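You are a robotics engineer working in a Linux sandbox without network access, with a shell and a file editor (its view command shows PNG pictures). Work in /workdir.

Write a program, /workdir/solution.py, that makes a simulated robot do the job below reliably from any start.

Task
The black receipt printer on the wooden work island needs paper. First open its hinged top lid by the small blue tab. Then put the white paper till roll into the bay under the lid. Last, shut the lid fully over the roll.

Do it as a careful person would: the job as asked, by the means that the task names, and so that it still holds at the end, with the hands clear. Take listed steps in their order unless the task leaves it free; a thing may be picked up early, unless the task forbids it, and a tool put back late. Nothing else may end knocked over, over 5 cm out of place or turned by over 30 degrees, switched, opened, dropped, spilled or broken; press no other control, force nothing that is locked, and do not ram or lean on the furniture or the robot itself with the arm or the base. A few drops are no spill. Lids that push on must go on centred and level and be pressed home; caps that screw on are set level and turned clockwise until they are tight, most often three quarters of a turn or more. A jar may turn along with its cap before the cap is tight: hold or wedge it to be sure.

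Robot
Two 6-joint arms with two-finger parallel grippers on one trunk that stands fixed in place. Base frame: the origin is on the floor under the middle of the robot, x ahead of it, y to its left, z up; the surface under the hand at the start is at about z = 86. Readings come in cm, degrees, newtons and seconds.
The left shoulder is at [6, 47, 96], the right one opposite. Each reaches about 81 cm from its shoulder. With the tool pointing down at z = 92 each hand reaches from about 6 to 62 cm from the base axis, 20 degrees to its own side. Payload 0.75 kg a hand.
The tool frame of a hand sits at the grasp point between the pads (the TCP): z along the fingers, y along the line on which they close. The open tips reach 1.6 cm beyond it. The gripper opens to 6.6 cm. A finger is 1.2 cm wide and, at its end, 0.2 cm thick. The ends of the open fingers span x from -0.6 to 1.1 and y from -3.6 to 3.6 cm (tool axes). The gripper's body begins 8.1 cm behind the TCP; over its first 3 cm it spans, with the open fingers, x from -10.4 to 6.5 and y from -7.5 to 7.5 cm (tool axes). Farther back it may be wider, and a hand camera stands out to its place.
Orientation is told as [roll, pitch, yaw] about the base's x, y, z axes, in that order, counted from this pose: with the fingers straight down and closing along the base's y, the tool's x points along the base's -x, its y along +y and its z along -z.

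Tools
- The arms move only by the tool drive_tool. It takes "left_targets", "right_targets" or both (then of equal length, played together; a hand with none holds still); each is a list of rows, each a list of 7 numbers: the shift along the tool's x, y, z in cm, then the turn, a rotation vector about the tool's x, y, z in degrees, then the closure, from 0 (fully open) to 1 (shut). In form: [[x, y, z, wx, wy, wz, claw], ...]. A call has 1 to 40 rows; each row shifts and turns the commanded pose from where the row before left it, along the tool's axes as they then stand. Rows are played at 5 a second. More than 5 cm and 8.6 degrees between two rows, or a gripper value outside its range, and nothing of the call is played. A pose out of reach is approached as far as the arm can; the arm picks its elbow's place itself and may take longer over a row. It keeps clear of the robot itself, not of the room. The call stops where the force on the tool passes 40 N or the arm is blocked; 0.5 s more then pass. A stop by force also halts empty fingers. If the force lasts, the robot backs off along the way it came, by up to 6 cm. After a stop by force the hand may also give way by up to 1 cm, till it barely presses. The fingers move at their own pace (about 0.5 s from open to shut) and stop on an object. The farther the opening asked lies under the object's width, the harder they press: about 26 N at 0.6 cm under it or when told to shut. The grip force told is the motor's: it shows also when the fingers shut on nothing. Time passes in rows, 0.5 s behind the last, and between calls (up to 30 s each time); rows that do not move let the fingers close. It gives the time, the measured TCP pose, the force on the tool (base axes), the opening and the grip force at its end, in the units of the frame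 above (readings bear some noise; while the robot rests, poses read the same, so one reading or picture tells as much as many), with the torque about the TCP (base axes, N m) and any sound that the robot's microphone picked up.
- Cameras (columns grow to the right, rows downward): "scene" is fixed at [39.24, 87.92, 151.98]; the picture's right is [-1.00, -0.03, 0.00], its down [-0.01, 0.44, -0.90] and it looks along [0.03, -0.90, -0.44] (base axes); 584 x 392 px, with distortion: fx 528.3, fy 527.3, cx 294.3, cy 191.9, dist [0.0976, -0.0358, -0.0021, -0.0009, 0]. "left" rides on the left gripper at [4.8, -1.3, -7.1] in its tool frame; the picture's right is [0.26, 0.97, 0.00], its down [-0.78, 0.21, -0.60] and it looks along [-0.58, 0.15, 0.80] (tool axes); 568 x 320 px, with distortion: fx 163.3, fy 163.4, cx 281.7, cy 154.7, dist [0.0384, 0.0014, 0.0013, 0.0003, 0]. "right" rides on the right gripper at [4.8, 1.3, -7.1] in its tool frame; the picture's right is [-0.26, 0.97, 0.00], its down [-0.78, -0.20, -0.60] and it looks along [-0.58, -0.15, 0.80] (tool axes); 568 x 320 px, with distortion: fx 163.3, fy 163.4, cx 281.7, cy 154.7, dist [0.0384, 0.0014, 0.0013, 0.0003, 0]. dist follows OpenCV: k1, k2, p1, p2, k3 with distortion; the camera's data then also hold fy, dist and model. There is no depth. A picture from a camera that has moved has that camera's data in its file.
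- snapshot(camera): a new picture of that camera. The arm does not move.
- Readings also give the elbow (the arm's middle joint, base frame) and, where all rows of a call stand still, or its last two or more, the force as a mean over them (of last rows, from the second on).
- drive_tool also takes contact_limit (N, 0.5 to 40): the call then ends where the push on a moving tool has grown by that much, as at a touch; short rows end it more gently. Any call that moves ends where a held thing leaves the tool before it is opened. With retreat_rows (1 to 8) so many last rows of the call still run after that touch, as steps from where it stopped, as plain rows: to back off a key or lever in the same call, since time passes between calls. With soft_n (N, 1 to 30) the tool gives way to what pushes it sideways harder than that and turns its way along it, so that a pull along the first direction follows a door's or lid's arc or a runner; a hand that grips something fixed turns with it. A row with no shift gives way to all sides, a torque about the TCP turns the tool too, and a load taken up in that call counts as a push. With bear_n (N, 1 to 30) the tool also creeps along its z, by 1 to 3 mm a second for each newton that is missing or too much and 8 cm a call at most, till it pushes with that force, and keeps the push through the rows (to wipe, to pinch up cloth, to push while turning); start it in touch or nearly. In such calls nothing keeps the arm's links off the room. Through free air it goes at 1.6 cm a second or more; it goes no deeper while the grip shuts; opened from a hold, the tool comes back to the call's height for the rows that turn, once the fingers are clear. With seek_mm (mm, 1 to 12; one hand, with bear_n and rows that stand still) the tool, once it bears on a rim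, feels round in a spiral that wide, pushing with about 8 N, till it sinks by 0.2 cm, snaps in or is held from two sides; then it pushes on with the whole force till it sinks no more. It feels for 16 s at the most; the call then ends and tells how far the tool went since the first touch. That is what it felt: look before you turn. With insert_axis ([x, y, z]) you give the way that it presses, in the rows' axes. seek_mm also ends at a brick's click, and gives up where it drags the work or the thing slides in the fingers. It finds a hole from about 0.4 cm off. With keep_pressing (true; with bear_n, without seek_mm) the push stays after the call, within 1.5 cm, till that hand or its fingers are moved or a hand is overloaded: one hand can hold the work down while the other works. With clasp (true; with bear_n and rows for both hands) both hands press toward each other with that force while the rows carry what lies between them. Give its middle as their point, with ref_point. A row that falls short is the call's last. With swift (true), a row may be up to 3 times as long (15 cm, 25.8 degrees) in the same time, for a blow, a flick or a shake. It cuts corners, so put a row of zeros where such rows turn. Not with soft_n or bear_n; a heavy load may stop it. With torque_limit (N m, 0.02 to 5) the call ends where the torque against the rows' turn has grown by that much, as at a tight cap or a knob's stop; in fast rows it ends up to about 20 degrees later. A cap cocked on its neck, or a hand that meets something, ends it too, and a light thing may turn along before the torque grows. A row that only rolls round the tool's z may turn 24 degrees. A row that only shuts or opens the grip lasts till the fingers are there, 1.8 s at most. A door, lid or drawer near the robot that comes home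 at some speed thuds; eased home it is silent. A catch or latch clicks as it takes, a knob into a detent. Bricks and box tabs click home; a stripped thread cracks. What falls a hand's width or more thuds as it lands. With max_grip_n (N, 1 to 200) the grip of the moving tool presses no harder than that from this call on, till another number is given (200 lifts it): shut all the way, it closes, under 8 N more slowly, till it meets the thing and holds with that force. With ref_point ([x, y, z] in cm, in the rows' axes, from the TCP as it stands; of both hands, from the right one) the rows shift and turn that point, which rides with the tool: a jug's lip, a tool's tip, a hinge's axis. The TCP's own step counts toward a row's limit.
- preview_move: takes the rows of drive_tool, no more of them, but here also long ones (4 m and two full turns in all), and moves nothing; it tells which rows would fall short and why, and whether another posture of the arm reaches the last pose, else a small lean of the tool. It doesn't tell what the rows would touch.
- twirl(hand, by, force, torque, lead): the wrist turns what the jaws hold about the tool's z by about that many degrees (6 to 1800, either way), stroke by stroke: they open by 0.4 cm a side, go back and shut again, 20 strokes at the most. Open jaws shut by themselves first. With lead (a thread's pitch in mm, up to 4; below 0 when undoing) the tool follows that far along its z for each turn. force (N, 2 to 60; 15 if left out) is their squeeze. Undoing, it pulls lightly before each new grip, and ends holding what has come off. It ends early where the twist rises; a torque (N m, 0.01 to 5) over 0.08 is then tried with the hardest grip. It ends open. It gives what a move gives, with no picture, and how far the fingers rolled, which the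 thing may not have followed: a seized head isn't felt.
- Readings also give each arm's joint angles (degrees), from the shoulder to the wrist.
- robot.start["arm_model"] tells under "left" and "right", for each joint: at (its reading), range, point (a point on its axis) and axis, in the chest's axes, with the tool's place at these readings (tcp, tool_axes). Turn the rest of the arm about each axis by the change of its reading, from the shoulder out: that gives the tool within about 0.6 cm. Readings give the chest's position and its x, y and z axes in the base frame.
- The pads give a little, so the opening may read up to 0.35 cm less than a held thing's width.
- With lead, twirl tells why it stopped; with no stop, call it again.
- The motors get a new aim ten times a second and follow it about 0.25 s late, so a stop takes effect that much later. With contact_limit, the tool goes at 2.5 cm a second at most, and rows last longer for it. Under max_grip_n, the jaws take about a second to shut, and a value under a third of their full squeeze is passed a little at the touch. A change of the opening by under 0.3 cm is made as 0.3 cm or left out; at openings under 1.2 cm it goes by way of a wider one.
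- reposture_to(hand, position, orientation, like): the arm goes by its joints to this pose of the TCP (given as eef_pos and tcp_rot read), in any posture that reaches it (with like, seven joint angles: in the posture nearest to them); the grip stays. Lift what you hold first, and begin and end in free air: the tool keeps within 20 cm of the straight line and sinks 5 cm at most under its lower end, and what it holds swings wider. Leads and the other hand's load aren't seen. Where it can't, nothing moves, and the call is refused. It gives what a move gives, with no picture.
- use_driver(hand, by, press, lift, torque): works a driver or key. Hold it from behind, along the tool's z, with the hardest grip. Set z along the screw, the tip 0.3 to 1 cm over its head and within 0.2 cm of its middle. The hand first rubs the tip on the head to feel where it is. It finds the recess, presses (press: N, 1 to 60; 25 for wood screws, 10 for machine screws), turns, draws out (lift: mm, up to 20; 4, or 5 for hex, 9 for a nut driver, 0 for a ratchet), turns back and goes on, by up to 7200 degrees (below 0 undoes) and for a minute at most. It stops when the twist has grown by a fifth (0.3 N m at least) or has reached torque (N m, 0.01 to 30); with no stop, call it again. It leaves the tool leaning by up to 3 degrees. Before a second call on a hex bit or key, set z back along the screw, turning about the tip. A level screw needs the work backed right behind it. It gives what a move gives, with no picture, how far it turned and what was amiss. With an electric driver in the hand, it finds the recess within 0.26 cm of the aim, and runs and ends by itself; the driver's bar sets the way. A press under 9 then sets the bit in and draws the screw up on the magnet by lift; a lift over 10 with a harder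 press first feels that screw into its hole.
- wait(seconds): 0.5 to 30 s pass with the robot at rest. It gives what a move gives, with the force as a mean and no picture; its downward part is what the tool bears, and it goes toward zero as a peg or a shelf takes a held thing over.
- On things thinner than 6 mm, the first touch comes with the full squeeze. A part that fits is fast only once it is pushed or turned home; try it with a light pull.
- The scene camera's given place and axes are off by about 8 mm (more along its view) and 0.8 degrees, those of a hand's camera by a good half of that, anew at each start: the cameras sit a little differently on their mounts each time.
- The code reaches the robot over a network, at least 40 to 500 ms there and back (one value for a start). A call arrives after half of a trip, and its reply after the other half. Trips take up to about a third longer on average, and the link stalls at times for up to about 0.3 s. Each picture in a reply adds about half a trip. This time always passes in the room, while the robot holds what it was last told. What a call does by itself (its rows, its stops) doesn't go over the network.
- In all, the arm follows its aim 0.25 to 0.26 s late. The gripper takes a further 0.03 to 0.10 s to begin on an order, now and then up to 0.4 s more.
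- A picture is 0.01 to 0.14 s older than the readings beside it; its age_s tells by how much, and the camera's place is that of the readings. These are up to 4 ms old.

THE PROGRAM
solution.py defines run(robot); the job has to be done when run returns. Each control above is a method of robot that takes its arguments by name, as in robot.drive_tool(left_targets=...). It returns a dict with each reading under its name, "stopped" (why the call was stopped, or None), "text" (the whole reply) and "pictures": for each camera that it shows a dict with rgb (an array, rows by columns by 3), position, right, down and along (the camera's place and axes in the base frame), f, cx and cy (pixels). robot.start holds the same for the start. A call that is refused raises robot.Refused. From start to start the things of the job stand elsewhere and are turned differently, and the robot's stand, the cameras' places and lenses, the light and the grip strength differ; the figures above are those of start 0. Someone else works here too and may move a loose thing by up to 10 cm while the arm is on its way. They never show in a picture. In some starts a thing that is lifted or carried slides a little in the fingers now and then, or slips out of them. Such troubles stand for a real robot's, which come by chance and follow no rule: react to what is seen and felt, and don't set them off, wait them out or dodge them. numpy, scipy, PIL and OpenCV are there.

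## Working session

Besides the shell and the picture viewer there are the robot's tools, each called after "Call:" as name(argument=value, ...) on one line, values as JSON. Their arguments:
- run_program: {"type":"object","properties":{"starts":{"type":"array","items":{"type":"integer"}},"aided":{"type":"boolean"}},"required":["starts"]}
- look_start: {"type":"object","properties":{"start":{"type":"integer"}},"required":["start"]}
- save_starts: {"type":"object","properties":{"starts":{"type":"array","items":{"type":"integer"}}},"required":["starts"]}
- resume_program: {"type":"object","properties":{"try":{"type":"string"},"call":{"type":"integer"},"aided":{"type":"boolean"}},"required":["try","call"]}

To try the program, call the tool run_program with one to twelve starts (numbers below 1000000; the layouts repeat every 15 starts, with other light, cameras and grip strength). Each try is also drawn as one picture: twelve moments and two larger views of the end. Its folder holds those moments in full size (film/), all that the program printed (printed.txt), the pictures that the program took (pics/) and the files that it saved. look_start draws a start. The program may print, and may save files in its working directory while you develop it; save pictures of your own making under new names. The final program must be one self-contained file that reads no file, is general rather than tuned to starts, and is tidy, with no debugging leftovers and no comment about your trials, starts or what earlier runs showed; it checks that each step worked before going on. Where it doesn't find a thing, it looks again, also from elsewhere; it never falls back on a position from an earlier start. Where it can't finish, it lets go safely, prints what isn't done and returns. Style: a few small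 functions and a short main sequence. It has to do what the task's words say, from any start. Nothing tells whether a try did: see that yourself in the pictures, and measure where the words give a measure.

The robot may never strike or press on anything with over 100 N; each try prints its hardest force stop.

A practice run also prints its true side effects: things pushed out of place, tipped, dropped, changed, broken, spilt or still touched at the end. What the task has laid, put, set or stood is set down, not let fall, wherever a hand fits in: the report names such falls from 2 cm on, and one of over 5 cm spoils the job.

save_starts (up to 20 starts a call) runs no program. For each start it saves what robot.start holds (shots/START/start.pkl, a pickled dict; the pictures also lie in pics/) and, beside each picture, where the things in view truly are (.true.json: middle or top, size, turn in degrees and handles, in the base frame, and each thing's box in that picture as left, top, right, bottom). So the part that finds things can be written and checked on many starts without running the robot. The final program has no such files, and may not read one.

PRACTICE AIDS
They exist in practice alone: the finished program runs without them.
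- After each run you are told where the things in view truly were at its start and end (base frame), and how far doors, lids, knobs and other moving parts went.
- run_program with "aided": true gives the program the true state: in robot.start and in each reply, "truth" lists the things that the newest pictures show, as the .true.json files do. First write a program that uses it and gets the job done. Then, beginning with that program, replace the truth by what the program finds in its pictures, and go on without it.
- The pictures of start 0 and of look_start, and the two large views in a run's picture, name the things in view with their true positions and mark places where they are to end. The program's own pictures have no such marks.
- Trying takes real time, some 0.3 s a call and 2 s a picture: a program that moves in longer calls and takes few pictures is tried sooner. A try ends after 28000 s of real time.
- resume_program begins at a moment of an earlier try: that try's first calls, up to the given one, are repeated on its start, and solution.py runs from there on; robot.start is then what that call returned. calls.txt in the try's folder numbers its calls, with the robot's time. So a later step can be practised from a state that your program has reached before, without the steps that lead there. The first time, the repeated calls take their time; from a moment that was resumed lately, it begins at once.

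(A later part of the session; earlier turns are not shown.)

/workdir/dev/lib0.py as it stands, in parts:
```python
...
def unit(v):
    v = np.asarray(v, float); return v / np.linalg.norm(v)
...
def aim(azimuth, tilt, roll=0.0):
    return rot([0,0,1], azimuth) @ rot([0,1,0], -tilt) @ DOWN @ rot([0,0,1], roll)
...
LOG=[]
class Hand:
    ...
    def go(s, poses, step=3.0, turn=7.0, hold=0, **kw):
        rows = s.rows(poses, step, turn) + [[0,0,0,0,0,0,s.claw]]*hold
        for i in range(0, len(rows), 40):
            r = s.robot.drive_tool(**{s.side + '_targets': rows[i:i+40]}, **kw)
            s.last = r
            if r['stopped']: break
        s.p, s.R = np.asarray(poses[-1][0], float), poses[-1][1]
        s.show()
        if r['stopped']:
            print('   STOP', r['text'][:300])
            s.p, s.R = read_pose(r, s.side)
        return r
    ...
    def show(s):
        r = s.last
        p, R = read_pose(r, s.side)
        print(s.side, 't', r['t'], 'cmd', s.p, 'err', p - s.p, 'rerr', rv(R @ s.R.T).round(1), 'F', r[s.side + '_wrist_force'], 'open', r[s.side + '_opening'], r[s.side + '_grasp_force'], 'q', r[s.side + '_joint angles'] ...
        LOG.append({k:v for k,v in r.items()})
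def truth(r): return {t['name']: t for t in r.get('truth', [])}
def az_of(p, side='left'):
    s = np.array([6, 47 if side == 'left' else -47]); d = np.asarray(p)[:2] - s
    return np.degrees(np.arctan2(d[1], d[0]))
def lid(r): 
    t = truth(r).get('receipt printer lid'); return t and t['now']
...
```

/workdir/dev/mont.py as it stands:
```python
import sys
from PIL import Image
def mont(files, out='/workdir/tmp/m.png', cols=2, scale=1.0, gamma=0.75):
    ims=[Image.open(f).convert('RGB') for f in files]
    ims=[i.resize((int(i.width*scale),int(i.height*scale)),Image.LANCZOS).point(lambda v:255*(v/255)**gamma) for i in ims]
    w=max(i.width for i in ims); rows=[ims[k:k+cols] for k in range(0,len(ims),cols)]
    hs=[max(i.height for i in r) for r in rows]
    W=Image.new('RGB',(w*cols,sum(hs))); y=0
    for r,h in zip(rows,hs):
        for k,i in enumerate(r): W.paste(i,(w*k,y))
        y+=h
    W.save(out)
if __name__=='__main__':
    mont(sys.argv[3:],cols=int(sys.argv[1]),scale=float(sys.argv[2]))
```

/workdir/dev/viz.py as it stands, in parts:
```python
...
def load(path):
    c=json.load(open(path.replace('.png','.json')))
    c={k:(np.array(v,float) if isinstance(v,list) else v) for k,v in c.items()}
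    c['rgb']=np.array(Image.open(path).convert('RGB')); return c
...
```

```bash
cd /workdir; head -14 runs/004_start13/printed.txt | cut -c1-200;  python3 - <<'EOF'
import glob
from PIL import Image
fs=sorted(glob.glob('runs/004_start13/pics/*.png'))[3:]
l=[f for f in fs if 'left' in f]; s=[f for f in fs if 'scene' in f]
W=Image.new('RGB',(1500,800))
for k,f in enumerate(s[:6]): W.paste(Image.open(f).crop((270,150,445,290)).resize((500,400),Image.LANCZOS),(500*(k%3),400*(k//3)))
W.point(lambda v:255*(v/255)**.7).save('tmp/m.png')
EOF
```

```text
left t 3.4 cmd [ 40.58   8.31 104.43] err [-0.16  0.51 -0.28] rerr [1.1 0.2 0.1] F [-9.5, 9.5, -1.7] open 0.0 18.1 q [48.1, 3.0, 0.0, 103.2, -0.9, 24.8, 0.3] pics [] {}
left t 4.8 cmd [44.38  8.43 93.28] err [-0.01 -0.09  0.39] rerr [ 0.4  0.  -0.3] F [1.6, -2.5, 6.2] open 0.0 17.8 q [45.2, 17.4, 0.0, 116.1, -0.5, -18.0, 0.1] pics [] {}
left t 6.4 cmd [48.92  8.37 93.28] err [-0.16  0.15 -0.15] rerr [ 0.4  0.  -0.3] F [-11.2, 9.6, 2.1] open 0.0 17.8 q [41.9, 22.4, 0.0, 108.9, -0.9, -15.9, 0.4] pics [] {}
left t 8.4 cmd [48.6   8.37 96.27] err [-0.08  0.43 -2.83] rerr [2.3 2.1 0.2] F [1.3, 1.3, -14.3] open 0.0 18.2 q [42.0, 21.0, 0.0, 108.3, 1.1, -11.1, -1.4] pics [] {}
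lid 8 0.0
left t 9.5 cmd [48.63  8.37 97.09] err [-0.22  0.5  -3.57] rerr [2.9 2.8 0.2] F [-1.7, 0.2, -14.9] open 0.0 18.3 q [42.0, 20.7, 0.0, 108.0, 1.1, -9.5, -1.4] pics [] {}
lid 11 0.0
left t 10.6 cmd [48.7   8.37 97.91] err [-0.32  0.49 -4.32] rerr [3.6 3.5 0.2] F [2.3, -0.7, -20.0] open 0.0 18.3 q [42.0, 20.4, 0.0, 107.5, 1.2, -8.0, -1.5] pics [] {}
lid 14 0.1
left t 11.8 cmd [48.87  8.37 98.99] err [-0.48  0.39 -4.55] rerr [ 3.9  3.7 -0.3] F [-1.6, 0.1, -19.3] open 0.0 18.0 q [42.1, 19.5, 0.0, 106.7, 0.2, -6.0, -0.8] pics [] {}
lid 18 0.1
left t 13.4 cmd [ 49.33   8.37 100.86] err [-0.45  0.16 -4.35] rerr [ 3.7  3.6 -0.6] F [-1.4, 2.5, -17.7] open 0.0 18.0 q [41.8, 18.2, 0.0, 104.2, -4.6, -2.2, 4.0] pics [] {}
lid 25 0.1
left t 15.2 cmd [ 50.38   8.35 103.39] err [-0.11 -0.1  -2.53] rerr [ 2.   1.8 -0.2] F [0.5, 0.8, -9.6] open 0.0 18.1 q [41.2, 16.2, 0.0, 99.4, -2.0, 2.2, 1.6] pics [] {}
```

View /workdir/tmp/m.png

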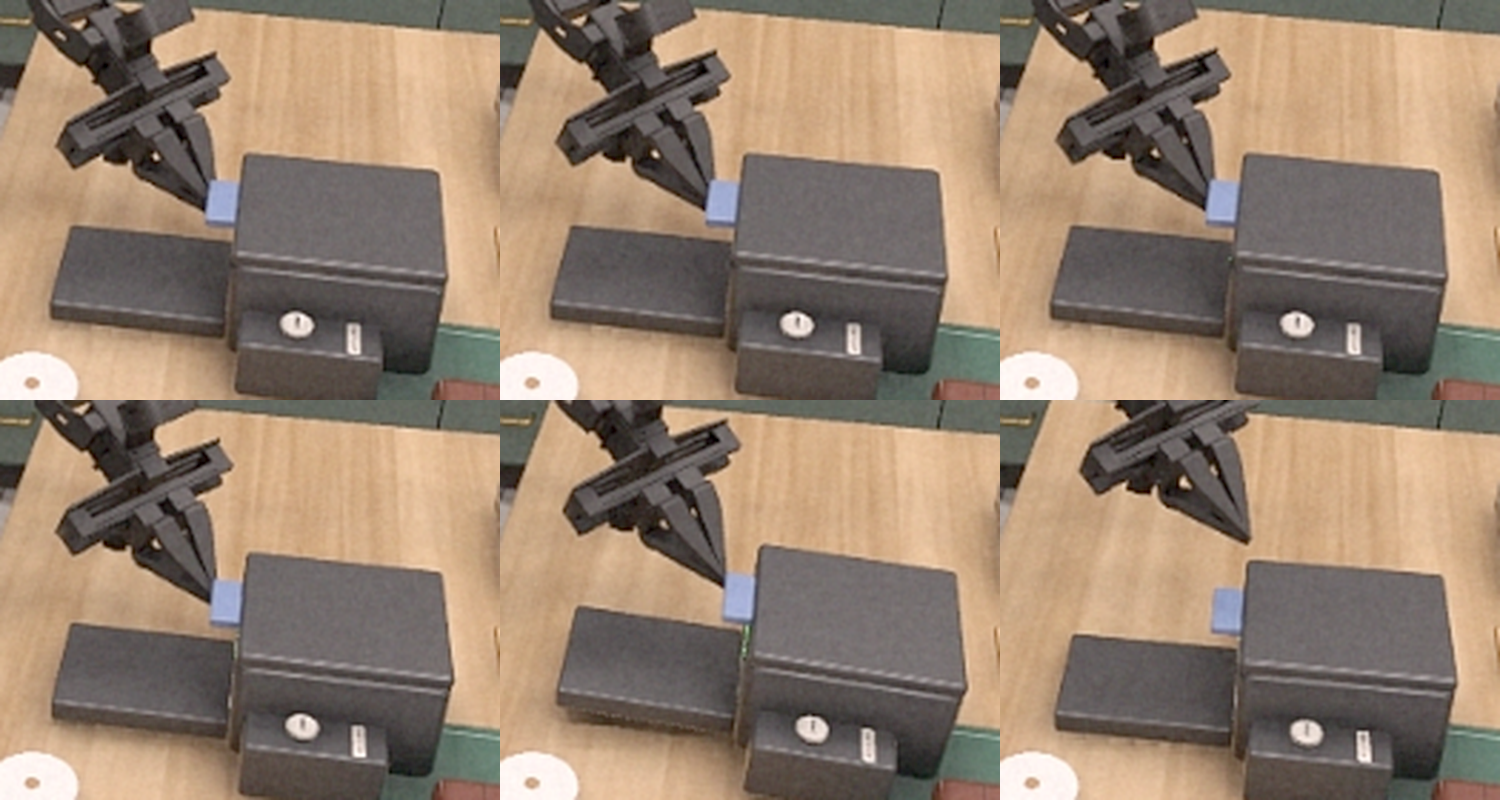

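```bash
cd /workdir; cat >> dev/lib0.py <<'EOF'
def dump():
    pickle.dump(LOG, open('log.pkl', 'wb'))
EOF
python3 - <<'EOF'
s=open('/workdir/dev/lib0.py').read()
s=s.replace("LOG.append({k:v for k,v in r.items()})","LOG.append(dict(side=s.side,p=s.p,R=s.R,r={k:v for k,v in r.items() if k!='pictures'}))\n        extra=[l for l in r['text'].split('\\n') if not l.startswith(('t:','left','right','chest'))]\n        if extra: print('   TEXT',extra)")
s=s.replace(""", 'pics', list(r.get('pictures', {})), {k:v for k,v in r.items() if 'sound' in k})""",")")
s=s.replace("print('   STOP', r['text'][:300])","print('   STOP', r['stopped'])")
open('/workdir/dev/lib0.py','w').write(s)
EOF
cat > dev/e3.py <<'EOF'
def run(robot):
    T = truth(robot.start)
    H = np.array(T['receipt printer lid']['pivot'])
    L = Hand(robot, 'left'); L.claw = 1.0
    Rr = Hand(robot, 'right'); Rr.claw = 1.0
    def tip_pose(a, r, h, tilt, y=1.5):
        a = np.radians(a)
        tip = H + r*np.array([-np.cos(a), 0, np.sin(a)]) + h*np.array([np.sin(a), 0, np.cos(a)]) + [0, y, 0]
        R = aim(az_of(tip), tilt)
        return tip - 1.6*R[:, 2], R
    def press(z):
        tip = H + [-22.5, -2.0, z - 95.4]
        R = aim(az_of(tip, 'right') + 10, 50)
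        return tip - 1.6*R[:, 2], R
    p, R = press(108)
    Rr.go([(p, R)])
    Rr.go([press(92)])
    robot.snapshot(camera='right')
    for z in (89, 88, 87, 86, 85): Rr.go([press(z)], step=1)
    robot.snapshot(camera='right')
    L.go([tip_pose(0, 22, 8, 65, 8)])
    L.go([tip_pose(0, 20, -2.8, 72, 5)])
    L.go([tip_pose(0, 15.4, -2.8, 72)], step=1)
    robot.snapshot(camera='left')
    for a in [8, 11, 14, 17, 20, 23, 26, 30, 35]:
        L.go([tip_pose(a, 15.6, -2.0, 72)], step=0.6)
        print('lid', a, lid(robot.snapshot(camera='scene')))
    L.go([tip_pose(10, 15.6, -2.0, 72)], step=0.6)
    print('lid back', lid(robot.snapshot(camera='scene')))
    dump()
EOF
cat dev/lib0.py dev/e3.py > solution.py
```

```text
(no output)
```

Call:
run_program(starts=[13], aided=true)

```text
start 13: the program ran to its end; ended at 32 s after 33 calls; force stops 0; side effects: receipt printer is still touched; picture: runs/005_start13/film.png
truly, at the start (base frame, cm): receipt printer lid middle [57.6, 5.9, 95.5], turned to -0.0 degrees (shut 0.0, open 95.0); till roll middle [38.1, -11.4, 88.8], turned 3.0 degrees
truly, at the end (base frame, cm): receipt printer lid middle [58.8, 5.6, 98.8], turned to 25.2 degrees (shut 0.0, open 95.0); till roll middle [38.1, -11.4, 88.8], turned 3.0 degrees; receipt printer middle [51.6, 3.7, 90.4], turned -91.0 degrees; receipt print button middle [55.7, -3.0, 91.9], slid to -0.0 (shut 0.0, open 0.3); leather patch middle [74.0, 15.0, 86.3], turned 90.0 degrees; clutch bag middle [72.0, -15.0, 88.0], turned 90.0 degrees; leather patch middle [84.0, 15.0, 86.3], turned 90.0 degrees; stamp guide middle [80.0, 30.5, 91.0], turned 180.0 degrees; maker stamp middle [80.0, 32.0, 96.6], slid to -0.0 (shut 0.0, open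 1.6)
truly, parts that move: receipt printer lid turns from 0 (shut) to 95 (open) degrees: -0 at the start, -0 to 25.2 on the way, 25.2 at the end; receipt print button slides from 0 (shut) to 3 (open) mm: -0 at the start, -0 to -0 on the way, -0 at the end; maker stamp slides from 0 (shut) to 16 (open) mm: -0 at the start, -0 to -0 on the way, -0 at the end
87.03] err [0.6  0.33 2.54] rerr [ 1.5 -1.9 -0.2] F [-2.2, -5.0, 14.4] open 0.0 18.3 q [50.4, 33.3, 0.0, 89.0, 58.0, 11.8, -66.7]
right t 10.7 cmd [42.36  2.8  86.03] err [0.77 0.51 3.48] rerr [ 2.2 -2.4 -0.2] F [-3.8, -6.1, 17.9] open 0.0 17.6 q [50.4, 33.6, 0.0, 88.9, 63.4, 11.2, -72.1]
left t 14.0 cmd [ 42.31  14.86 104.08] err [-0.09  0.35  0.25] rerr [0.3 0.1 0.1] F [-2.5, 0.8, 4.6] open 0.0 17.8 q [41.2, -4.9, 0.0, 121.6, -8.6, -1.4, 8.3]
left t 15.4 cmd [44.28 11.93 93.09] err [0.08 0.16 0.45] rerr [ 0.4 -0.2  0. ] F [0.7, 0.4, 5.8] open 0.0 17.5 q [42.3, 16.2, 0.0, 125.0, 0.2, -33.1, -0.7]
left t 17.2 cmd [48.87  8.42 93.09] err [-0.17  0.23 -0.07] rerr [ 0.8 -0.2 -0.2] F [-12.2, 8.5, 3.3] open 0.0 18.3 q [41.9, 24.0, 0.0, 112.2, -0.3, -27.8, -0.5]
left t 19.1 cmd [48.55  8.42 96.08] err [-0.07  0.36 -2.54] rerr [2.1 1.8 0. ] F [0.7, 0.7, -11.4] open 0.0 18.2 q [42.0, 22.4, 0.0, 111.7, 0.1, -23.4, -0.5]
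lid 8 0.0
left t 20.3 cmd [48.58  8.42 96.91] err [-0.18  0.41 -3.28] rerr [2.7 2.4 0.1] F [0.2, 1.6, -14.9] open 0.0 17.9 q [42.0, 21.9, 0.0, 111.6, 0.2, -21.9, -0.5]
lid 11 0.0
left t 21.4 cmd [48.65  8.42 97.73] err [-0.27  0.42 -4.08] rerr [3.3 3.2 0.1] F [-2.4, 3.7, -19.5] open 0.0 18.0 q [42.0, 21.6, 0.0, 111.2, 0.2, -20.2, -0.5]
lid 14 0.1
left t 22.5 cmd [48.77  8.42 98.54] err [-0.41  0.42 -4.88] rerr [ 4.1  3.9 -0.2] F [-3.6, 2.3, -22.5] open 0.0 18.1 q [42.0, 21.3, 0.0, 110.8, -0.2, -18.6, -0.4]
lid 17 0.1
left t 23.7 cmd [48.93  8.42 99.35] err [-0.62  0.39 -5.71] rerr [ 4.7  4.5 -0.3] F [-2.7, 0.2, -25.2] open 0.0 18.3 q [42.0, 21.1, 0.0, 110.4, -0.6, -17.0, -0.1]
lid 20 0.1
left t 24.8 cmd [ 49.12   8.41 100.15] err [-0.72  0.41 -6.47] rerr [ 5.3  5.5 -0.4] F [-4.5, 4.9, -27.7] open 0.0 18.2 q [42.0, 21.0, 0.0, 109.7, -0.4, -15.2, 0.0]
lid 23 0.1
left t 26.0 cmd [ 49.37   8.41 100.94] err [-0.82  0.39 -7.25] rerr [ 5.8  6.2 -0.4] F [-4.2, 2.7, -31.9] open 0.0 17.9 q [41.9, 21.0, 0.0, 108.9, -0.1, -13.3, -0.2]
lid 26 0.3
left t 27.2 cmd [ 49.75   8.41 101.96] err [-0.12  0.09 -2.69] rerr [ 2.2  1.9 -0.1] F [-2.5, 1.9, -11.1] open 0.0 18.3 q [41.4, 17.1, 0.0, 106.3, -0.6, -12.5, 0.1]
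lid 30 19.4
left t 28.5 cmd [ 50.33   8.4  103.2 ] err [-0.05 -0.01 -2.62] rerr [ 2.2  2.  -0.1] F [-2.1, 0.2, -10.4] open 0.0 17.6 q [41.1, 16.7, 0.0, 104.0, -0.1, -9.5, -0.3]
lid 35 24.5
left t 31.7 cmd [48.56  8.42 96.63] err [0.13 0.06 0.3 ] rerr [ 0.1 -0.2  0.2] F [1.7, -1.2, 6.7] open 0.0 17.8 q [42.2, 19.3, 0.0, 110.7, 0.6, -22.1, -0.7]
lid back 25.2
```

```bash
cd /workdir; head -12 runs/005_start13/printed.txt | cut -c1-200;  python3 - <<'EOF'
import glob
from PIL import Image
fs=sorted(glob.glob('runs/005_start13/pics/*.png'))[3:]
l=[f for f in fs if 'left' in f]; s=[f for f in fs if 'scene' in f]; r=[f for f in fs if 'right' in f]
W=Image.new('RGB',(1500,800))
for k,f in enumerate([s[0],s[6],s[7]]): W.paste(Image.open(f).crop((240,130,445,294)).resize((500,400),Image.LANCZOS),(500*(k%3),400*(k//3)))
for k,f in enumerate([r[0],r[1],l[0]]): W.paste(Image.open(f).crop((120,0,470,280)).resize((500,400),Image.LANCZOS),(500*(k%3),400))
W.point(lambda v:255*(v/255)**.7).save('tmp/m.png')
EOF
```

```text
right t 4.2 cmd [ 42.36   2.8  109.03] err [-0.05 -0.38 -0.66] rerr [-1.3  0.1 -0.2] F [-10.9, -15.6, -5.1] open 0.0 17.9 q [50.5, 21.6, 0.0, 68.7, 14.4, 42.5, -20.1]
right t 6.0 cmd [42.36  2.8  93.03] err [ 0.09 -0.07  0.14] rerr [-0.4 -0.6  0.4] F [2.7, 3.2, 4.6] open 0.0 18.2 q [50.5, 29.1, 0.0, 87.1, 35.4, 17.8, -43.8]
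right t 7.4 cmd [42.36  2.8  90.03] err [0.19 0.   0.16] rerr [-0.3 -0.6  0.3] F [2.6, 2.3, 4.2] open 0.0 18.3 q [50.4, 32.0, 0.0, 88.5, 45.3, 14.5, -53.9]
right t 8.3 cmd [42.36  2.8  89.03] err [ 0.26 -0.04  0.63] rerr [ 0.1 -0.6 -0.1] F [-3.0, -4.1, 7.5] open 0.0 18.3 q [50.4, 32.5, 0.0, 89.0, 49.1, 13.4, -57.5]
right t 9.1 cmd [42.36  2.8  88.03] err [0.43 0.15 1.6 ] rerr [ 0.6 -1.2 -0.1] F [-4.7, -6.8, 12.0] open 0.0 18.0 q [50.4, 32.8, 0.0, 89.0, 52.4, 12.7, -61.0]
right t 9.9 cmd [42.36  2.8  87.03] err [0.6  0.33 2.54] rerr [ 1.5 -1.9 -0.2] F [-2.2, -5.0, 14.4] open 0.0 18.3 q [50.4, 33.3, 0.0, 89.0, 58.0, 11.8, -66.7]
right t 10.7 cmd [42.36  2.8  86.03] err [0.77 0.51 3.48] rerr [ 2.2 -2.4 -0.2] F [-3.8, -6.1, 17.9] open 0.0 17.6 q [50.4, 33.6, 0.0, 88.9, 63.4, 11.2, -72.1]
left t 14.0 cmd [ 42.31  14.86 104.08] err [-0.09  0.35  0.25] rerr [0.3 0.1 0.1] F [-2.5, 0.8, 4.6] open 0.0 17.8 q [41.2, -4.9, 0.0, 121.6, -8.6, -1.4, 8.3]
left t 15.4 cmd [44.28 11.93 93.09] err [0.08 0.16 0.45] rerr [ 0.4 -0.2  0. ] F [0.7, 0.4, 5.8] open 0.0 17.5 q [42.3, 16.2, 0.0, 125.0, 0.2, -33.1, -0.7]
left t 17.2 cmd [48.87  8.42 93.09] err [-0.17  0.23 -0.07] rerr [ 0.8 -0.2 -0.2] F [-12.2, 8.5, 3.3] open 0.0 18.3 q [41.9, 24.0, 0.0, 112.2, -0.3, -27.8, -0.5]
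left t 19.1 cmd [48.55  8.42 96.08] err [-0.07  0.36 -2.54] rerr [2.1 1.8 0. ] F [0.7, 0.7, -11.4] open 0.0 18.2 q [42.0, 22.4, 0.0, 111.7, 0.1, -23.4, -0.5]
lid 8 0.0
```

View /workdir/tmp/m.png

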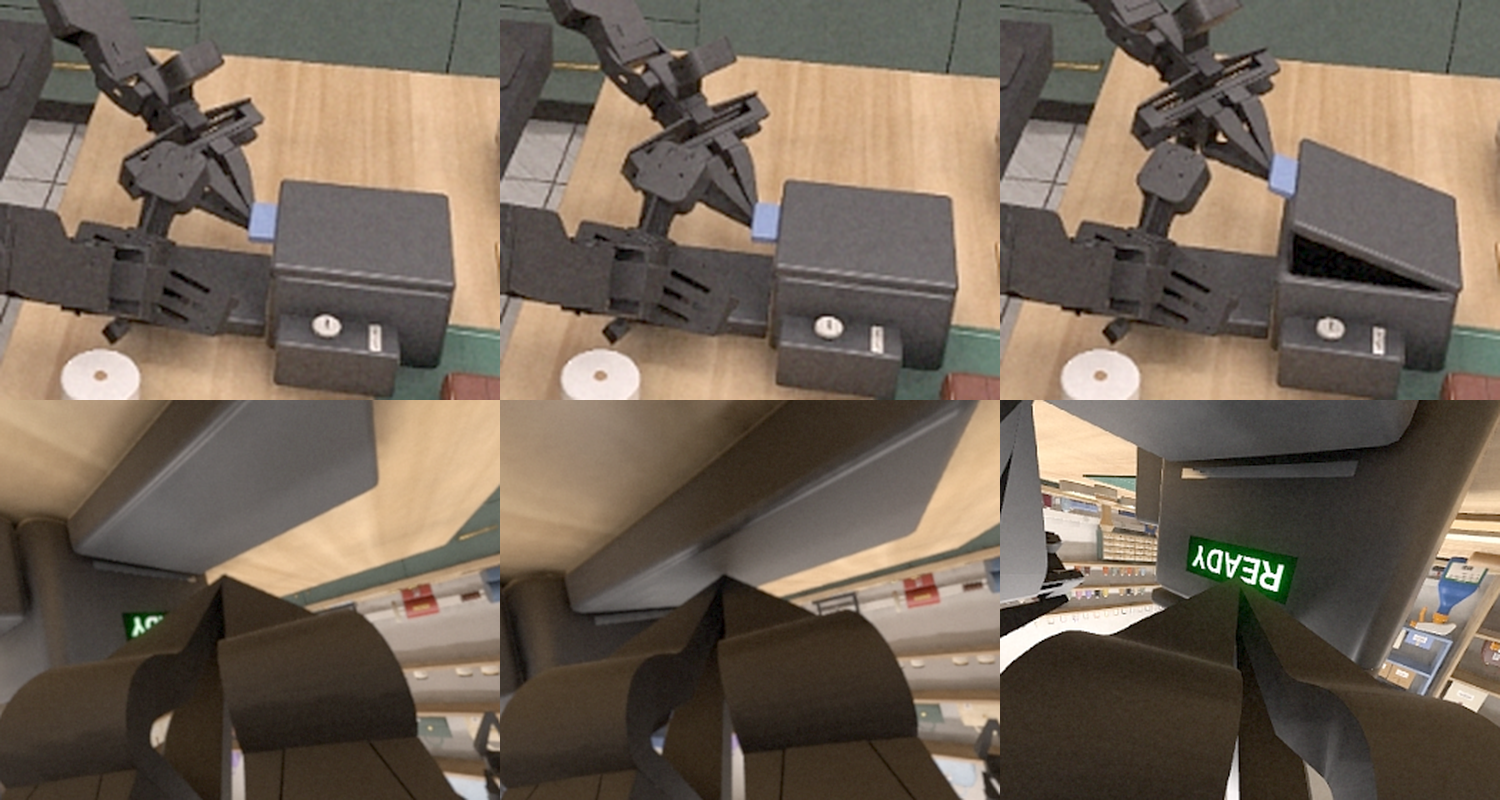

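```bash
cd /workdir; cat > dev/e3.py <<'EOF'
def run(robot):
    T = truth(robot.start)
    H = np.array(T['receipt printer lid']['pivot'])
    L = Hand(robot, 'left'); L.claw = 1.0
    Rr = Hand(robot, 'right'); Rr.claw = 1.0
    def tip_pose(a, r, h, tilt, y=1.5):
        a = np.radians(a)
        tip = H + r*np.array([-np.cos(a), 0, np.sin(a)]) + h*np.array([np.sin(a), 0, np.cos(a)]) + [0, y, 0]
        R = aim(az_of(tip), tilt)
        return tip - 1.6*R[:, 2], R
    def press(z):
        tip = H + [-22.5, -2.0, z - 95.4]
        R = aim(az_of(tip, 'right') + 10, 50)
        return tip - 1.6*R[:, 2], R
    Rr.go([press(108), press(92)])
    Rr.go([press(85)], step=1)
    L.go([tip_pose(0, 22, 8, 65, 8), tip_pose(0, 20, -2.8, 72, 5)])
    L.go([tip_pose(0, 15.4, -2.8, 72)], step=1)
    L.go([tip_pose(a, 15.6, -2.0, 72) for a in (8, 20, 32)], step=0.6)
    print('lid', lid(robot.snapshot(camera='scene')))
    for a, h, tilt in [(45, -1.5, 72), (55, -1.2, 72), (65, -1.0, 76), (75, -0.8, 82), (85, -0.6, 88), (95, -0.3, 92)]:
        L.go([tip_pose(a, 16.6, h, tilt)], step=0.8)
        print('lid', a, lid(robot.snapshot(camera='scene')))
    robot.snapshot(camera='left')
    L.go([tip_pose(75, 16.4, -0.5, 80)], step=0.8)
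    print('lid', lid(robot.snapshot(camera='scene')))
    Rr.go([press(100), (np.array([30,-30,115.]), aim(30,10))])
    L.claw = 0
    p = H + [-16, 6, 10]
    L.go([(p, aim(az_of(p), 15))])
    robot.snapshot(camera='left')
    p = H + [-10, 2, 6]
    L.go([(p, aim(az_of(p), 25))])
    robot.snapshot(camera='left')
    p = H + [-12, 3, 6]
    L.go([(p, aim(az_of(p), 30, 170))])
    robot.snapshot(camera='left')
    print('lid', lid(robot.snapshot(camera='scene')))
    dump()
EOF
cat dev/lib0.py dev/e3.py > solution.py
```

```text
(no output)
```

Call:
run_program(starts=[13], aided=true)

```text
start 13: the program ran to its end; ended at 44 s after 29 calls; force stops 0; side effects: none; picture: runs/006_start13/film.png
truly, at the start (base frame, cm): receipt printer lid middle [57.6, 5.9, 95.5], turned to -0.0 degrees (shut 0.0, open 95.0); till roll middle [38.1, -11.4, 88.8], turned 3.0 degrees
truly, at the end (base frame, cm): receipt printer lid middle [66.2, 5.4, 103.2], turned to 91.4 degrees (shut 0.0, open 95.0); till roll middle [38.1, -11.4, 88.8], turned 3.0 degrees; receipt roll bay top [58.5, 5.5, 87.5], turned -91.0 degrees; receipt printer middle [51.7, 3.6, 90.4], turned -91.0 degrees; receipt print button middle [55.8, -3.1, 91.9], slid to -0.0 (shut 0.0, open 0.3); leather patch middle [74.0, 15.0, 86.3], turned 90.0 degrees; clutch bag middle [72.0, -15.0, 88.0], turned 90.0 degrees; leather patch middle [84.0, 15.0, 86.3], turned 90.0 degrees; maker stamp middle [80.0, 32.0, 96.6], slid to -0.0 (shut 0.0, open 1.6); stamp guide middle [80.0, 30.5, 91.0], turned 180.0 degrees; suede clutch middle [90.0, -15.0, 88.0], turned 90.0 degrees
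truly, parts that move: receipt printer lid turns from 0 (shut) to 95 (open) degrees: -0 at the start, -0 to 91.4 on the way, 91.4 at the end; receipt print button slides from 0 (shut) to 3 (open) mm: -0 at the start, -0 to -0 on the way, -0 at the end; maker stamp slides from 0 (shut) to 16 (open) mm: -0 at the start, -0 to -0 on the way, -0 at the end
2.36  2.8  86.03] err [0.78 0.55 3.43] rerr [ 2.7 -2.6 -0.2] F [0.8, -1.6, 15.5] open 0.0 18.2 q [50.4, 33.7, 0.0, 89.2, 67.3, 11.0, -76.0]
left t 11.4 cmd [44.28 11.93 93.09] err [0.17 0.16 0.31] rerr [ 0.7 -0.1 -0.1] F [-0.6, 1.3, 6.2] open 0.0 17.8 q [42.2, 16.4, 0.0, 124.8, -0.2, -32.7, -0.5]
left t 13.2 cmd [48.87  8.42 93.09] err [-0.14  0.22 -0.05] rerr [ 0.7  0.  -0.2] F [-10.6, 10.0, 3.3] open 0.0 18.5 q [41.9, 24.0, 0.0, 112.0, -0.2, -27.5, -0.4]
left t 17.4 cmd [ 49.97   8.4  102.47] err [-0.1   0.01 -2.66] rerr [ 2.   1.8 -0.4] F [-1.6, 1.2, -10.3] open 0.0 18.3 q [41.2, 16.9, 0.0, 105.5, -1.1, -11.6, 0.6]
lid 21.2
left t 19.3 cmd [ 51.44   8.39 106.57] err [ 0.08 -0.09 -2.98] rerr [ 2.6  2.  -0. ] F [0.3, -1.7, -11.1] open 0.0 18.1 q [40.4, 15.7, 0.0, 98.9, 3.0, -3.4, -3.6]
lid 45 35.1
left t 20.9 cmd [ 53.71   8.36 108.8 ] err [-0.21 -0.15 -1.1 ] rerr [ 1.1  0.8 -0.6] F [-9.6, 7.0, -5.9] open 0.0 18.0 q [39.2, 15.7, 0.0, 91.7, 5.1, 1.9, -5.6]
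lid 55 49.2
left t 22.4 cmd [ 56.25   8.35 110.41] err [-0.43 -0.16 -0.35] rerr [ 0.7  0.6 -0.4] F [-13.5, 9.0, -1.3] open 0.0 18.3 q [37.9, 17.7, 0.0, 86.9, 4.5, 0.3, -4.8]
lid 65 58.7
left t 23.9 cmd [ 59.05   8.33 111.45] err [-0.36 -0.14 -0.33] rerr [ 0.9  0.5 -0.3] F [-14.8, 9.6, -1.3] open 0.0 18.1 q [36.4, 21.7, 0.0, 82.6, 0.8, -5.4, -1.3]
lid 75 69.5
left t 25.4 cmd [ 62.04   8.31 111.94] err [-0.3  -0.22 -0.4 ] rerr [ 0.9  0.5 -0.3] F [-14.4, 11.2, -0.8] open 0.0 18.3 q [34.9, 27.1, 0.0, 77.3, 0.1, -11.3, -0.6]
lid 85 80.0
left t 27.0 cmd [ 65.21   8.28 111.91] err [-0.25 -0.24 -0.49] rerr [ 0.9  0.7 -0.2] F [-18.0, 10.0, -2.2] open 0.0 18.3 q [33.5, 33.4, 0.0, 69.5, 0.1, -13.7, -0.5]
lid 95 91.1
left t 29.5 cmd [ 59.4    8.32 111.39] err [ 0.57 -0.35 -2.44] rerr [1.2 1.5 0.1] F [17.9, -10.9, -2.1] open 0.0 18.1 q [35.9, 24.9, 0.0, 79.8, 2.1, -2.8, -2.3]
lid 91.4
right t 33.8 cmd [ 30. -30. 115.] err [ 0.16  0.42 -0.9 ] rerr [-1.1  0.5  0.4] F [0.7, 1.2, -9.4] open 0.0 17.9 q [36.9, -15.7, 0.0, 91.5, -1.6, 95.4, 6.1]
left t 36.4 cmd [ 49.4  11.9 105.4] err [ 0.08  0.1  -0.14] rerr [ 0.3 -0.4  0.1] F [-20.2, 16.9, -12.3] open 6.6 0.0 q [39.0, 33.0, 0.0, 44.3, -0.6, 87.6, 0.0]
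left t 37.9 cmd [ 55.4   7.9 101.4] err [-0.17 -0.04 -0.3 ] rerr [ 0.8  0.5 -0.1] F [-7.9, 5.7, 1.0] open 6.6 0.1 q [38.6, 45.0, 0.0, 32.9, -0.3, 78.1, -0.1]
left t 43.7 cmd [ 53.4   8.9 101.4] err [ 0.08 -0.22 -2.47] rerr [1.6 1.9 0.2] F [22.2, -19.1, 4.3] open 6.6 0.0 q [38.9, 34.3, 0.0, 57.3, -0.2, 60.9, -169.7]
lid 91.4
```

```bash
cd /workdir; python3 dev/mont.py 2 1.45 $(ls runs/006_start13/pics/*left.png | tail -3) $(ls runs/006_start13/pics/*scene.png | tail -1); python3 -c "
import pickle
L=pickle.load(open('runs/006_start13/log.pkl','rb'))
for t in L[-1]['r']['truth']:
    if 'rece' in t['name']: print(t)
"; ls runs/006_start13/pics/ | tail -12
```

```text
{'name': 'receipt printer lid', 'centre': [66.2, 5.4, 103.2], 'handles': [[66.3, 5.4, 112.0]], 'moves': 'turns', 'axis': [0.02, 1.0, 0.0], 'pivot': [65.9, 5.4, 95.4], 'now': 91.4, 'shut_open': [0.0, 95.0]}
{'name': 'receipt roll bay', 'top': [58.5, 5.5, 87.5], 'size': [9.0, 11.0], 'yaw': -91.0}
{'name': 'receipt printer', 'centre': [51.7, 3.6, 90.4], 'size': [17.0, 28.5, 8.5], 'yaw': -91.0, 'tilt': 1, 'foot_top_z': [86.0, 94.9]}
{'name': 'receipt print button', 'centre': [55.8, -3.1, 91.9], 'handles': [[55.8, -3.1, 92.2]], 'moves': 'slides', 'axis': [0.01, 0.0, -1.0], 'now': -0.0, 'shut_open': [0.0, 0.3]}
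022_left.json
022_left.png
024_scene.json
024_scene.png
028_left.json
028_left.png
030_left.json
030_left.png
033_left.json
033_left.png
034_scene.json
034_scene.png
```

View /workdir/tmp/m.png

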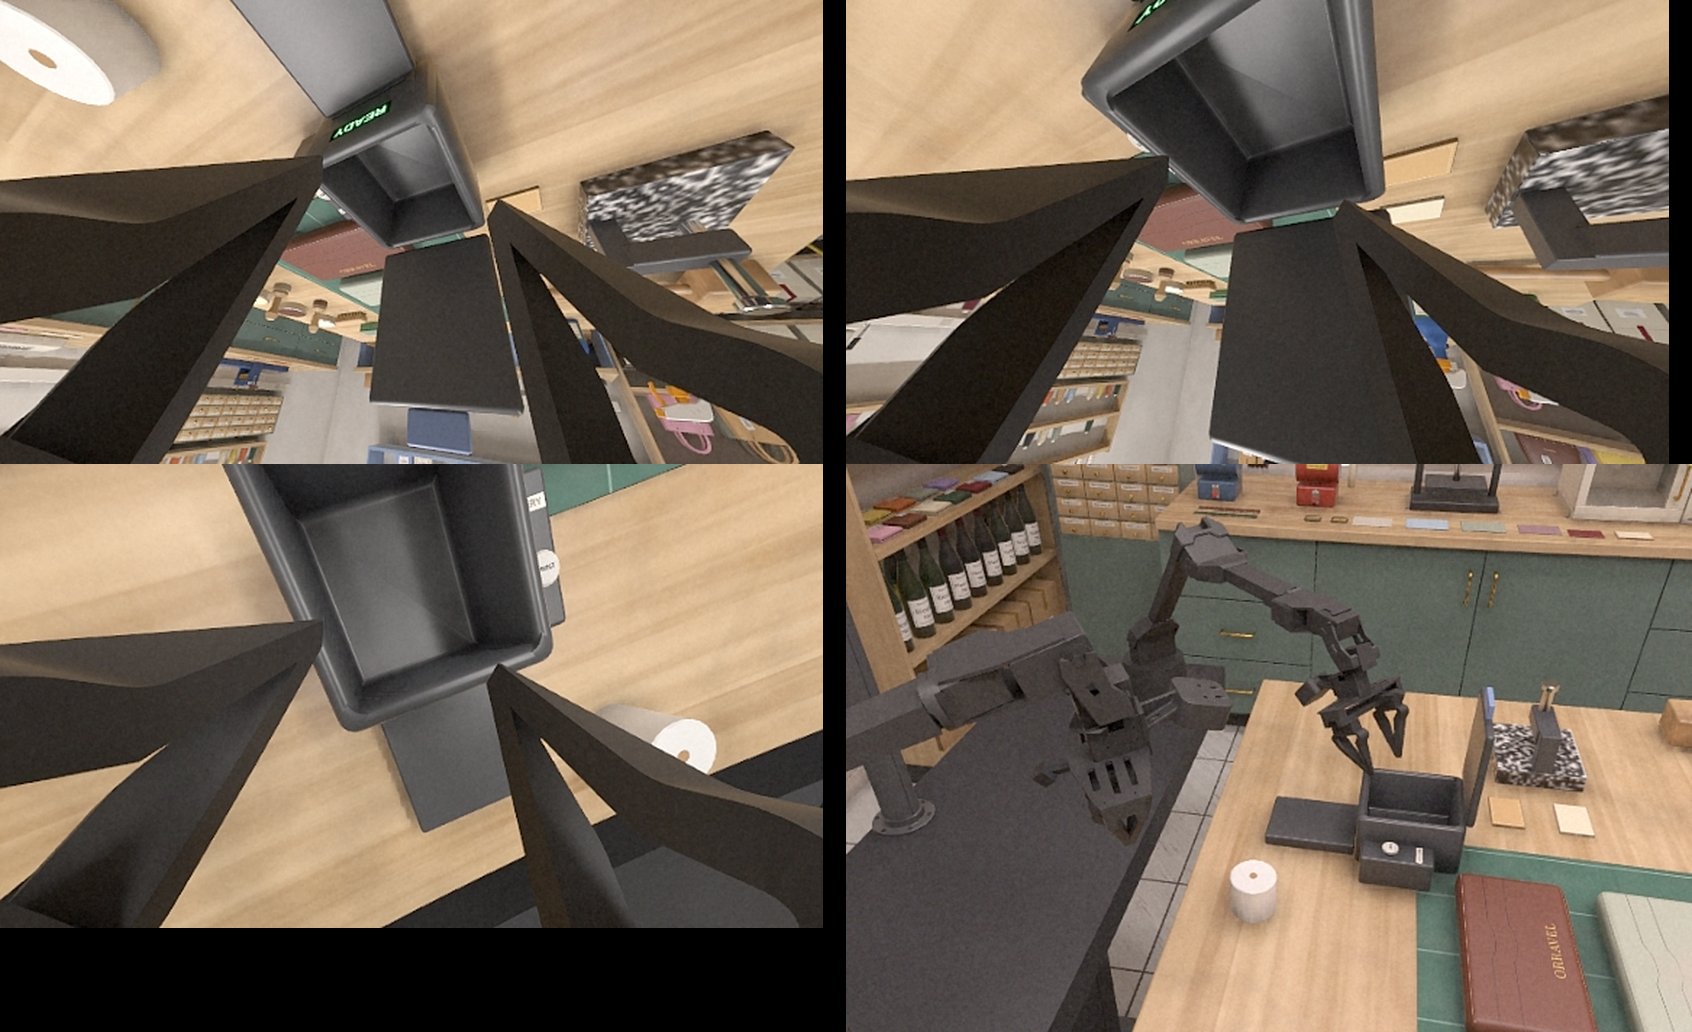

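```bash
cd /workdir; cat > dev/e4.py <<'EOF'
def run(robot):
    H = np.array([65.9, 5.4, 95.4])
    L = Hand(robot, 'left'); L.claw = 1.0
    L.p = np.array([53.4, 8.9, 101.4]); L.R = aim(az_of(L.p), 30, 170)
    def tip_pose(a, r, h, y, az, tilt):
        a = np.radians(a)
        tip = H + r*np.array([-np.cos(a), 0, np.sin(a)]) + h*np.array([np.sin(a), 0, np.cos(a)]) + [0, y, 0]
        R = aim(az, tilt)
        return tip - 1.6*R[:, 2], R
    L.go([(np.array([50, 16, 110.]), aim(-35, 30, 80)), (np.array([55, 18, 110.]), aim(-45, 60))])
    L.go([tip_pose(90, 12, 1.0, 12, -60, 80)])
    robot.snapshot(camera='left')
    L.go([tip_pose(90, 12, 3.5, 11, -60, 80), tip_pose(90, 12, 3.5, 4.5, -60, 80)], step=1.5)
    robot.snapshot(camera='left')
    print('lid', lid(robot.snapshot(camera='scene')))
    for a, y, tilt, az in [(75, 4.5, 72, -62), (60, 4.0, 62, -62), (45, 3, 52, -58), (30, 2, 42, -52), (15, 1.5, 32, -45), (5, 1.5, 25, -42), (0, 1.5, 22, -42)]:
        L.go([tip_pose(a, 12 + 2 * (90 - a) / 90, 1.2, y, az, tilt)], step=1)
        print('lid', a, lid(robot.snapshot(camera='scene')))
    for h in (0, -1, -2, -3, -4, -5):
        L.go([tip_pose(0, 14, h, 1.5, -42, 22)], step=0.5)
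        print('lid', h, lid(robot.snapshot(camera='scene')))
    L.go([tip_pose(0, 14, 10, 1.5, -42, 22)])
    print('lid', lid(robot.snapshot(camera='scene')))
    dump()
EOF
cat dev/lib0.py dev/e4.py > solution.py
```

```text
(no output)
```

Call:
resume_program(try="runs/006_start13", call=29, aided=true)

```text
start 13: the program ran to its end; ended at 73 s after 34 calls; force stops 1, the hardest at 40 N; side effects: none; picture: runs/007_start13/film.png
truly, at the start (base frame, cm): receipt printer lid middle [57.6, 5.9, 95.5], turned to -0.0 degrees (shut 0.0, open 95.0); till roll middle [38.1, -11.4, 88.8], turned 3.0 degrees
truly, at the end (base frame, cm): receipt printer lid middle [58.1, 5.5, 95.5], turned to -0.0 degrees (shut 0.0, open 95.0); till roll middle [38.1, -11.4, 88.8], turned 3.0 degrees; receipt print button middle [55.8, -3.1, 91.9], slid to -0.0 (shut 0.0, open 0.3); receipt printer middle [51.7, 3.6, 90.4], turned -91.0 degrees; leather patch middle [74.0, 15.0, 86.3], turned 90.0 degrees; clutch bag middle [72.0, -15.0, 88.0], turned 90.0 degrees; maker stamp middle [80.0, 32.0, 96.6], slid to -0.0 (shut 0.0, open 1.6); leather patch middle [84.0, 15.0, 86.3], turned 90.0 degrees; stamp guide middle [80.0, 30.5, 91.0], turned 180.0 degrees
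truly, parts that move: receipt printer lid turns from 0 (shut) to 95 (open) degrees: -0 at the start, -0 to 91.4 on the way, -0 at the end; receipt print button slides from 0 (shut) to 3 (open) mm: -0 at the start, -0 to -0 on the way, -0 at the end; maker stamp slides from 0 (shut) to 16 (open) mm: -0 at the start, -0 to -0 on the way, -0 at the end
89   9.47 106.43] err [ 0.48 -0.22 -2.52] rerr [ 1.3  1.8 -0.3] F [17.9, -10.2, -0.9] open 0.0 17.6 q [29.6, 29.8, 0.0, 64.6, 32.3, 44.4, -43.2]
lid 45 34.7
left t 60.2 cmd [ 54.29   8.24 104.29] err [ 0.23 -0.06 -2.54] rerr [ 1.4  1.6 -0.1] F [-1.5, 2.5, -8.0] open 0.0 18.2 q [35.1, 29.3, 0.0, 64.8, 14.9, 48.3, -23.0]
lid 30 20.2
left t 61.7 cmd [ 52.41   7.5  101.45] err [-0.05  0.09 -0.17] rerr [ 0.5  0.2 -0.1] F [-17.8, 14.6, -8.0] open 0.0 17.5 q [39.4, 30.7, 0.0, 60.1, 3.3, 57.8, -6.8]
lid 15 15.3
left t 63.1 cmd [51.67  7.35 99.26] err [-0.06  0.19 -0.21] rerr [ 0.5  0.1 -0.2] F [-18.8, 17.1, -7.0] open 0.0 18.1 q [40.8, 34.8, 0.0, 55.3, 0.3, 65.4, -1.6]
lid 5 5.9
left t 64.2 cmd [51.45  7.3  98.08] err [-0.    0.13  0.08] rerr [ 0.2 -0.5 -0.2] F [-19.1, 16.8, -4.7] open 0.0 18.2 q [41.0, 36.8, 0.0, 52.8, 0.0, 68.3, -1.3]
lid 0 2.5
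left t 65.5 cmd [51.45  7.3  96.88] err [0.12 0.03 1.14] rerr [-0.1 -0.8 -0.2] F [8.5, -5.7, 15.7] open 0.0 17.7 q [41.0, 36.8, 0.0, 53.3, 0.1, 67.2, -1.3]
lid 0 1.9
left t 66.6 cmd [51.45  7.3  95.88] err [ 0.21 -0.08  1.74] rerr [-0.6 -1.3 -0.2] F [7.7, -5.8, 18.4] open 0.0 18.0 q [41.0, 36.5, 0.0, 54.6, 0.1, 65.5, -1.3]
   TEXT ['heard: click']
lid -1 0.5
left t 67.8 cmd [51.45  7.3  94.88] err [ 0.24 -0.09  2.6 ] rerr [-1.2 -2.  -0.2] F [7.9, -6.2, 24.6] open 0.0 17.6 q [41.0, 35.9, 0.0, 56.3, 0.0, 63.6, -1.3]
lid -2 -0.0
left t 68.9 cmd [51.45  7.3  93.88] err [ 0.34 -0.16  3.6 ] rerr [-1.8 -2.8 -0.2] F [9.9, -5.5, 30.5] open 0.0 18.4 q [41.0, 35.3, 0.0, 57.6, 0.0, 61.8, -1.3]
lid -3 -0.0
left t 70.0 cmd [51.45  7.3  92.88] err [ 0.49 -0.3   4.6 ] rerr [-2.6 -3.6 -0.2] F [8.2, -7.1, 36.6] open 0.0 18.3 q [41.0, 35.0, 0.0, 58.4, 0.0, 60.2, -1.3]
lid -4 -0.0
left t 71.2 cmd [51.45  7.3  91.88] err [ 0.67 -0.23  5.63] rerr [-2.9 -4.1 -0.1] F [-11.6, 11.3, -5.3] open 0.0 0.2 q [40.9, 34.8, 0.0, 59.0, -0.1, 59.3, -1.4]
   TEXT ['stops so far: 1, the hardest at 40 N', 'stopped in row 2 (left hand): the force on the tool passed its limit at 40 N (the readings are from after the stop); the commanded pose is now the measured one']
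   STOP stopped in row 2 (left hand): the force on the tool passed its limit at 40 N (the readings are from after the stop); the commanded pose is now the measured one
lid -5 -0.0
left t 72.7 cmd [ 51.45   7.3  106.88] err [-0.15  0.05  0.68] rerr [-0.7 -0.8 -0.3] F [-17.9, 14.9, -10.0] open 0.0 0.0 q [41.0, 43.8, 0.0, 21.8, 0.5, 91.4, -1.2]
   TEXT ['stops so far: 1, the hardest at 40 N']
lid -0.0
```

```bash
cd /workdir; head -12 runs/007_start13/printed.txt | cut -c1-190;  python3 - <<'EOF'
import glob
from PIL import Image
fs=sorted(glob.glob('runs/007_start13/pics/*.png'))
print([f[-13:] for f in fs][:8], len(fs))
s=[f for f in fs if 'scene' in f][-15:]
W=Image.new('RGB',(1600,400))
for k,f in enumerate([s[0],s[1],s[3],s[7]]): W.paste(Image.open(f).crop((260,70,480,290)).resize((400,400),Image.LANCZOS),(400*k,0))
W.point(lambda v:255*(v/255)**.7).save('tmp/m.png')
EOF
```

```text
left t 49.9 cmd [ 55.  18. 110.] err [ 0.34 -0.39 -1.91] rerr [ 1.4  1.8 -0.6] F [16.9, -8.1, 2.5] open 0.0 17.7 q [24.7, 11.6, 0.0, 88.8, 38.2, 29.3, -45.9]
left t 51.4 cmd [ 66.11  18.76 107.68] err [-0.13 -0.13 -0.3 ] rerr [ 0.8  0.4 -0. ] F [-20.5, 3.7, 0.1] open 0.0 18.0 q [12.8, 35.0, 0.0, 66.6, 85.8, 46.2, -95.7]
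left t 53.5 cmd [ 68.61  11.26 107.68] err [ 0.17  0.57 -0.42] rerr [0.6 0.4 0.1] F [-24.3, 10.7, -1.0] open 0.0 17.7 q [19.0, 47.0, 0.0, 45.1, 76.1, 41.5, -81.0]
lid 91.4
left t 55.6 cmd [ 63.15  11.24 108.12] err [ 1.03  0.52 -3.12] rerr [1.3 2.  0.8] F [24.9, -8.0, -2.6] open 0.0 18.1 q [20.8, 37.6, 0.0, 60.6, 68.8, 41.2, -78.0]
lid 75 65.4
left t 57.1 cmd [ 59.94  10.65 107.72] err [ 0.68 -0.06 -2.59] rerr [1.  1.4 0.1] F [22.0, -10.0, -0.5] open 0.0 17.6 q [24.3, 32.8, 0.0, 62.9, 51.6, 43.1, -62.9]
lid 60 45.9
left t 58.7 cmd [ 56.89   9.47 106.43] err [ 0.48 -0.22 -2.52] rerr [ 1.3  1.8 -0.3] F [17.9, -10.2, -0.9] open 0.0 17.6 q [29.6, 29.8, 0.0, 64.6, 32.3, 44.4, -43.2]
lid 45 34.7
left t 60.2 cmd [ 54.29   8.24 104.29] err [ 0.23 -0.06 -2.54] rerr [ 1.4  1.6 -0.1] F [-1.5, 2.5, -8.0] open 0.0 18.2 q [35.1, 29.3, 0.0, 64.8, 14.9, 48.3, -23.0]
lid 30 20.2
['037_scene.png', '/041_left.png', '/043_left.png', '044_scene.png', '046_scene.png', '048_scene.png', '050_scene.png', '052_scene.png'] 18
```

View /workdir/tmp/m.png

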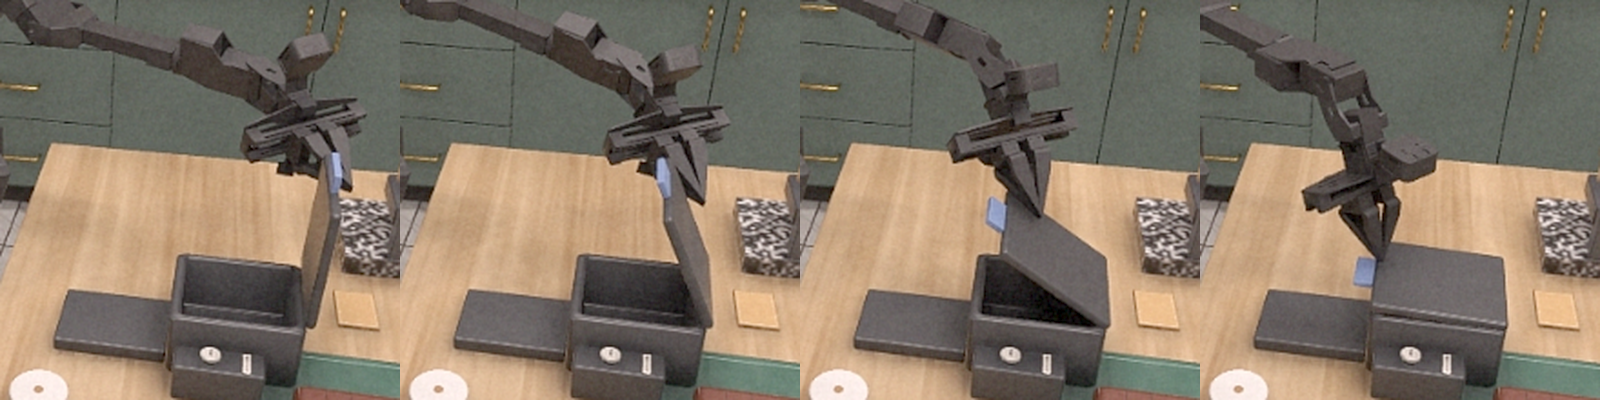

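```bash
cd /workdir; cat > dev/e5.py <<'EOF'
def run(robot):
    T = truth(robot.start)
    H = np.array(T['receipt printer lid']['pivot'])
    rng = np.random.default_rng(int(abs(robot.start['pictures']['scene']['position'][0])*100))
    for side, sg in (('left', 1), ('right', -1)):
        h = Hand(robot, side); home = (h.p.copy(), h.R.copy())
        S = np.array([6, 47*sg, 96.])
        n = 0
        while n < 14:
            p = np.array([rng.uniform(34, 60), H[1] + sg*rng.uniform(-6, 22), rng.uniform(103, 114)])
            tilt = rng.uniform(5, 50)
            R = aim(az_of(p, side) + rng.uniform(-15, 15), tilt, rng.uniform(-30, 30))
            if np.linalg.norm(p - 20*R[:, 2] - S) > 59: continue
            n += 1
            h.go([(p, R)])
            if n % 2 == 0:
                r = robot.snapshot(camera=side); LOG.append(dict(snap=side, r=r))
            d = rng.normal(size=3); d[2] = abs(d[2])
            if np.linalg.norm(p + 1.5*unit(d) - 20*R[:, 2] - S) < 59.5: h.go([(p + 1.5*unit(d), R)])
        h.go([(h.p + [-8, 8*sg, 4], h.R), (np.array([30, 47*sg, 116.]), home[1])])
    dump()
EOF
cat dev/lib0.py dev/e5.py | sed "s/^        print(s.side, 't'/        0 and print(s.side, 't'/" > solution.py
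```

```text
(no output)
```

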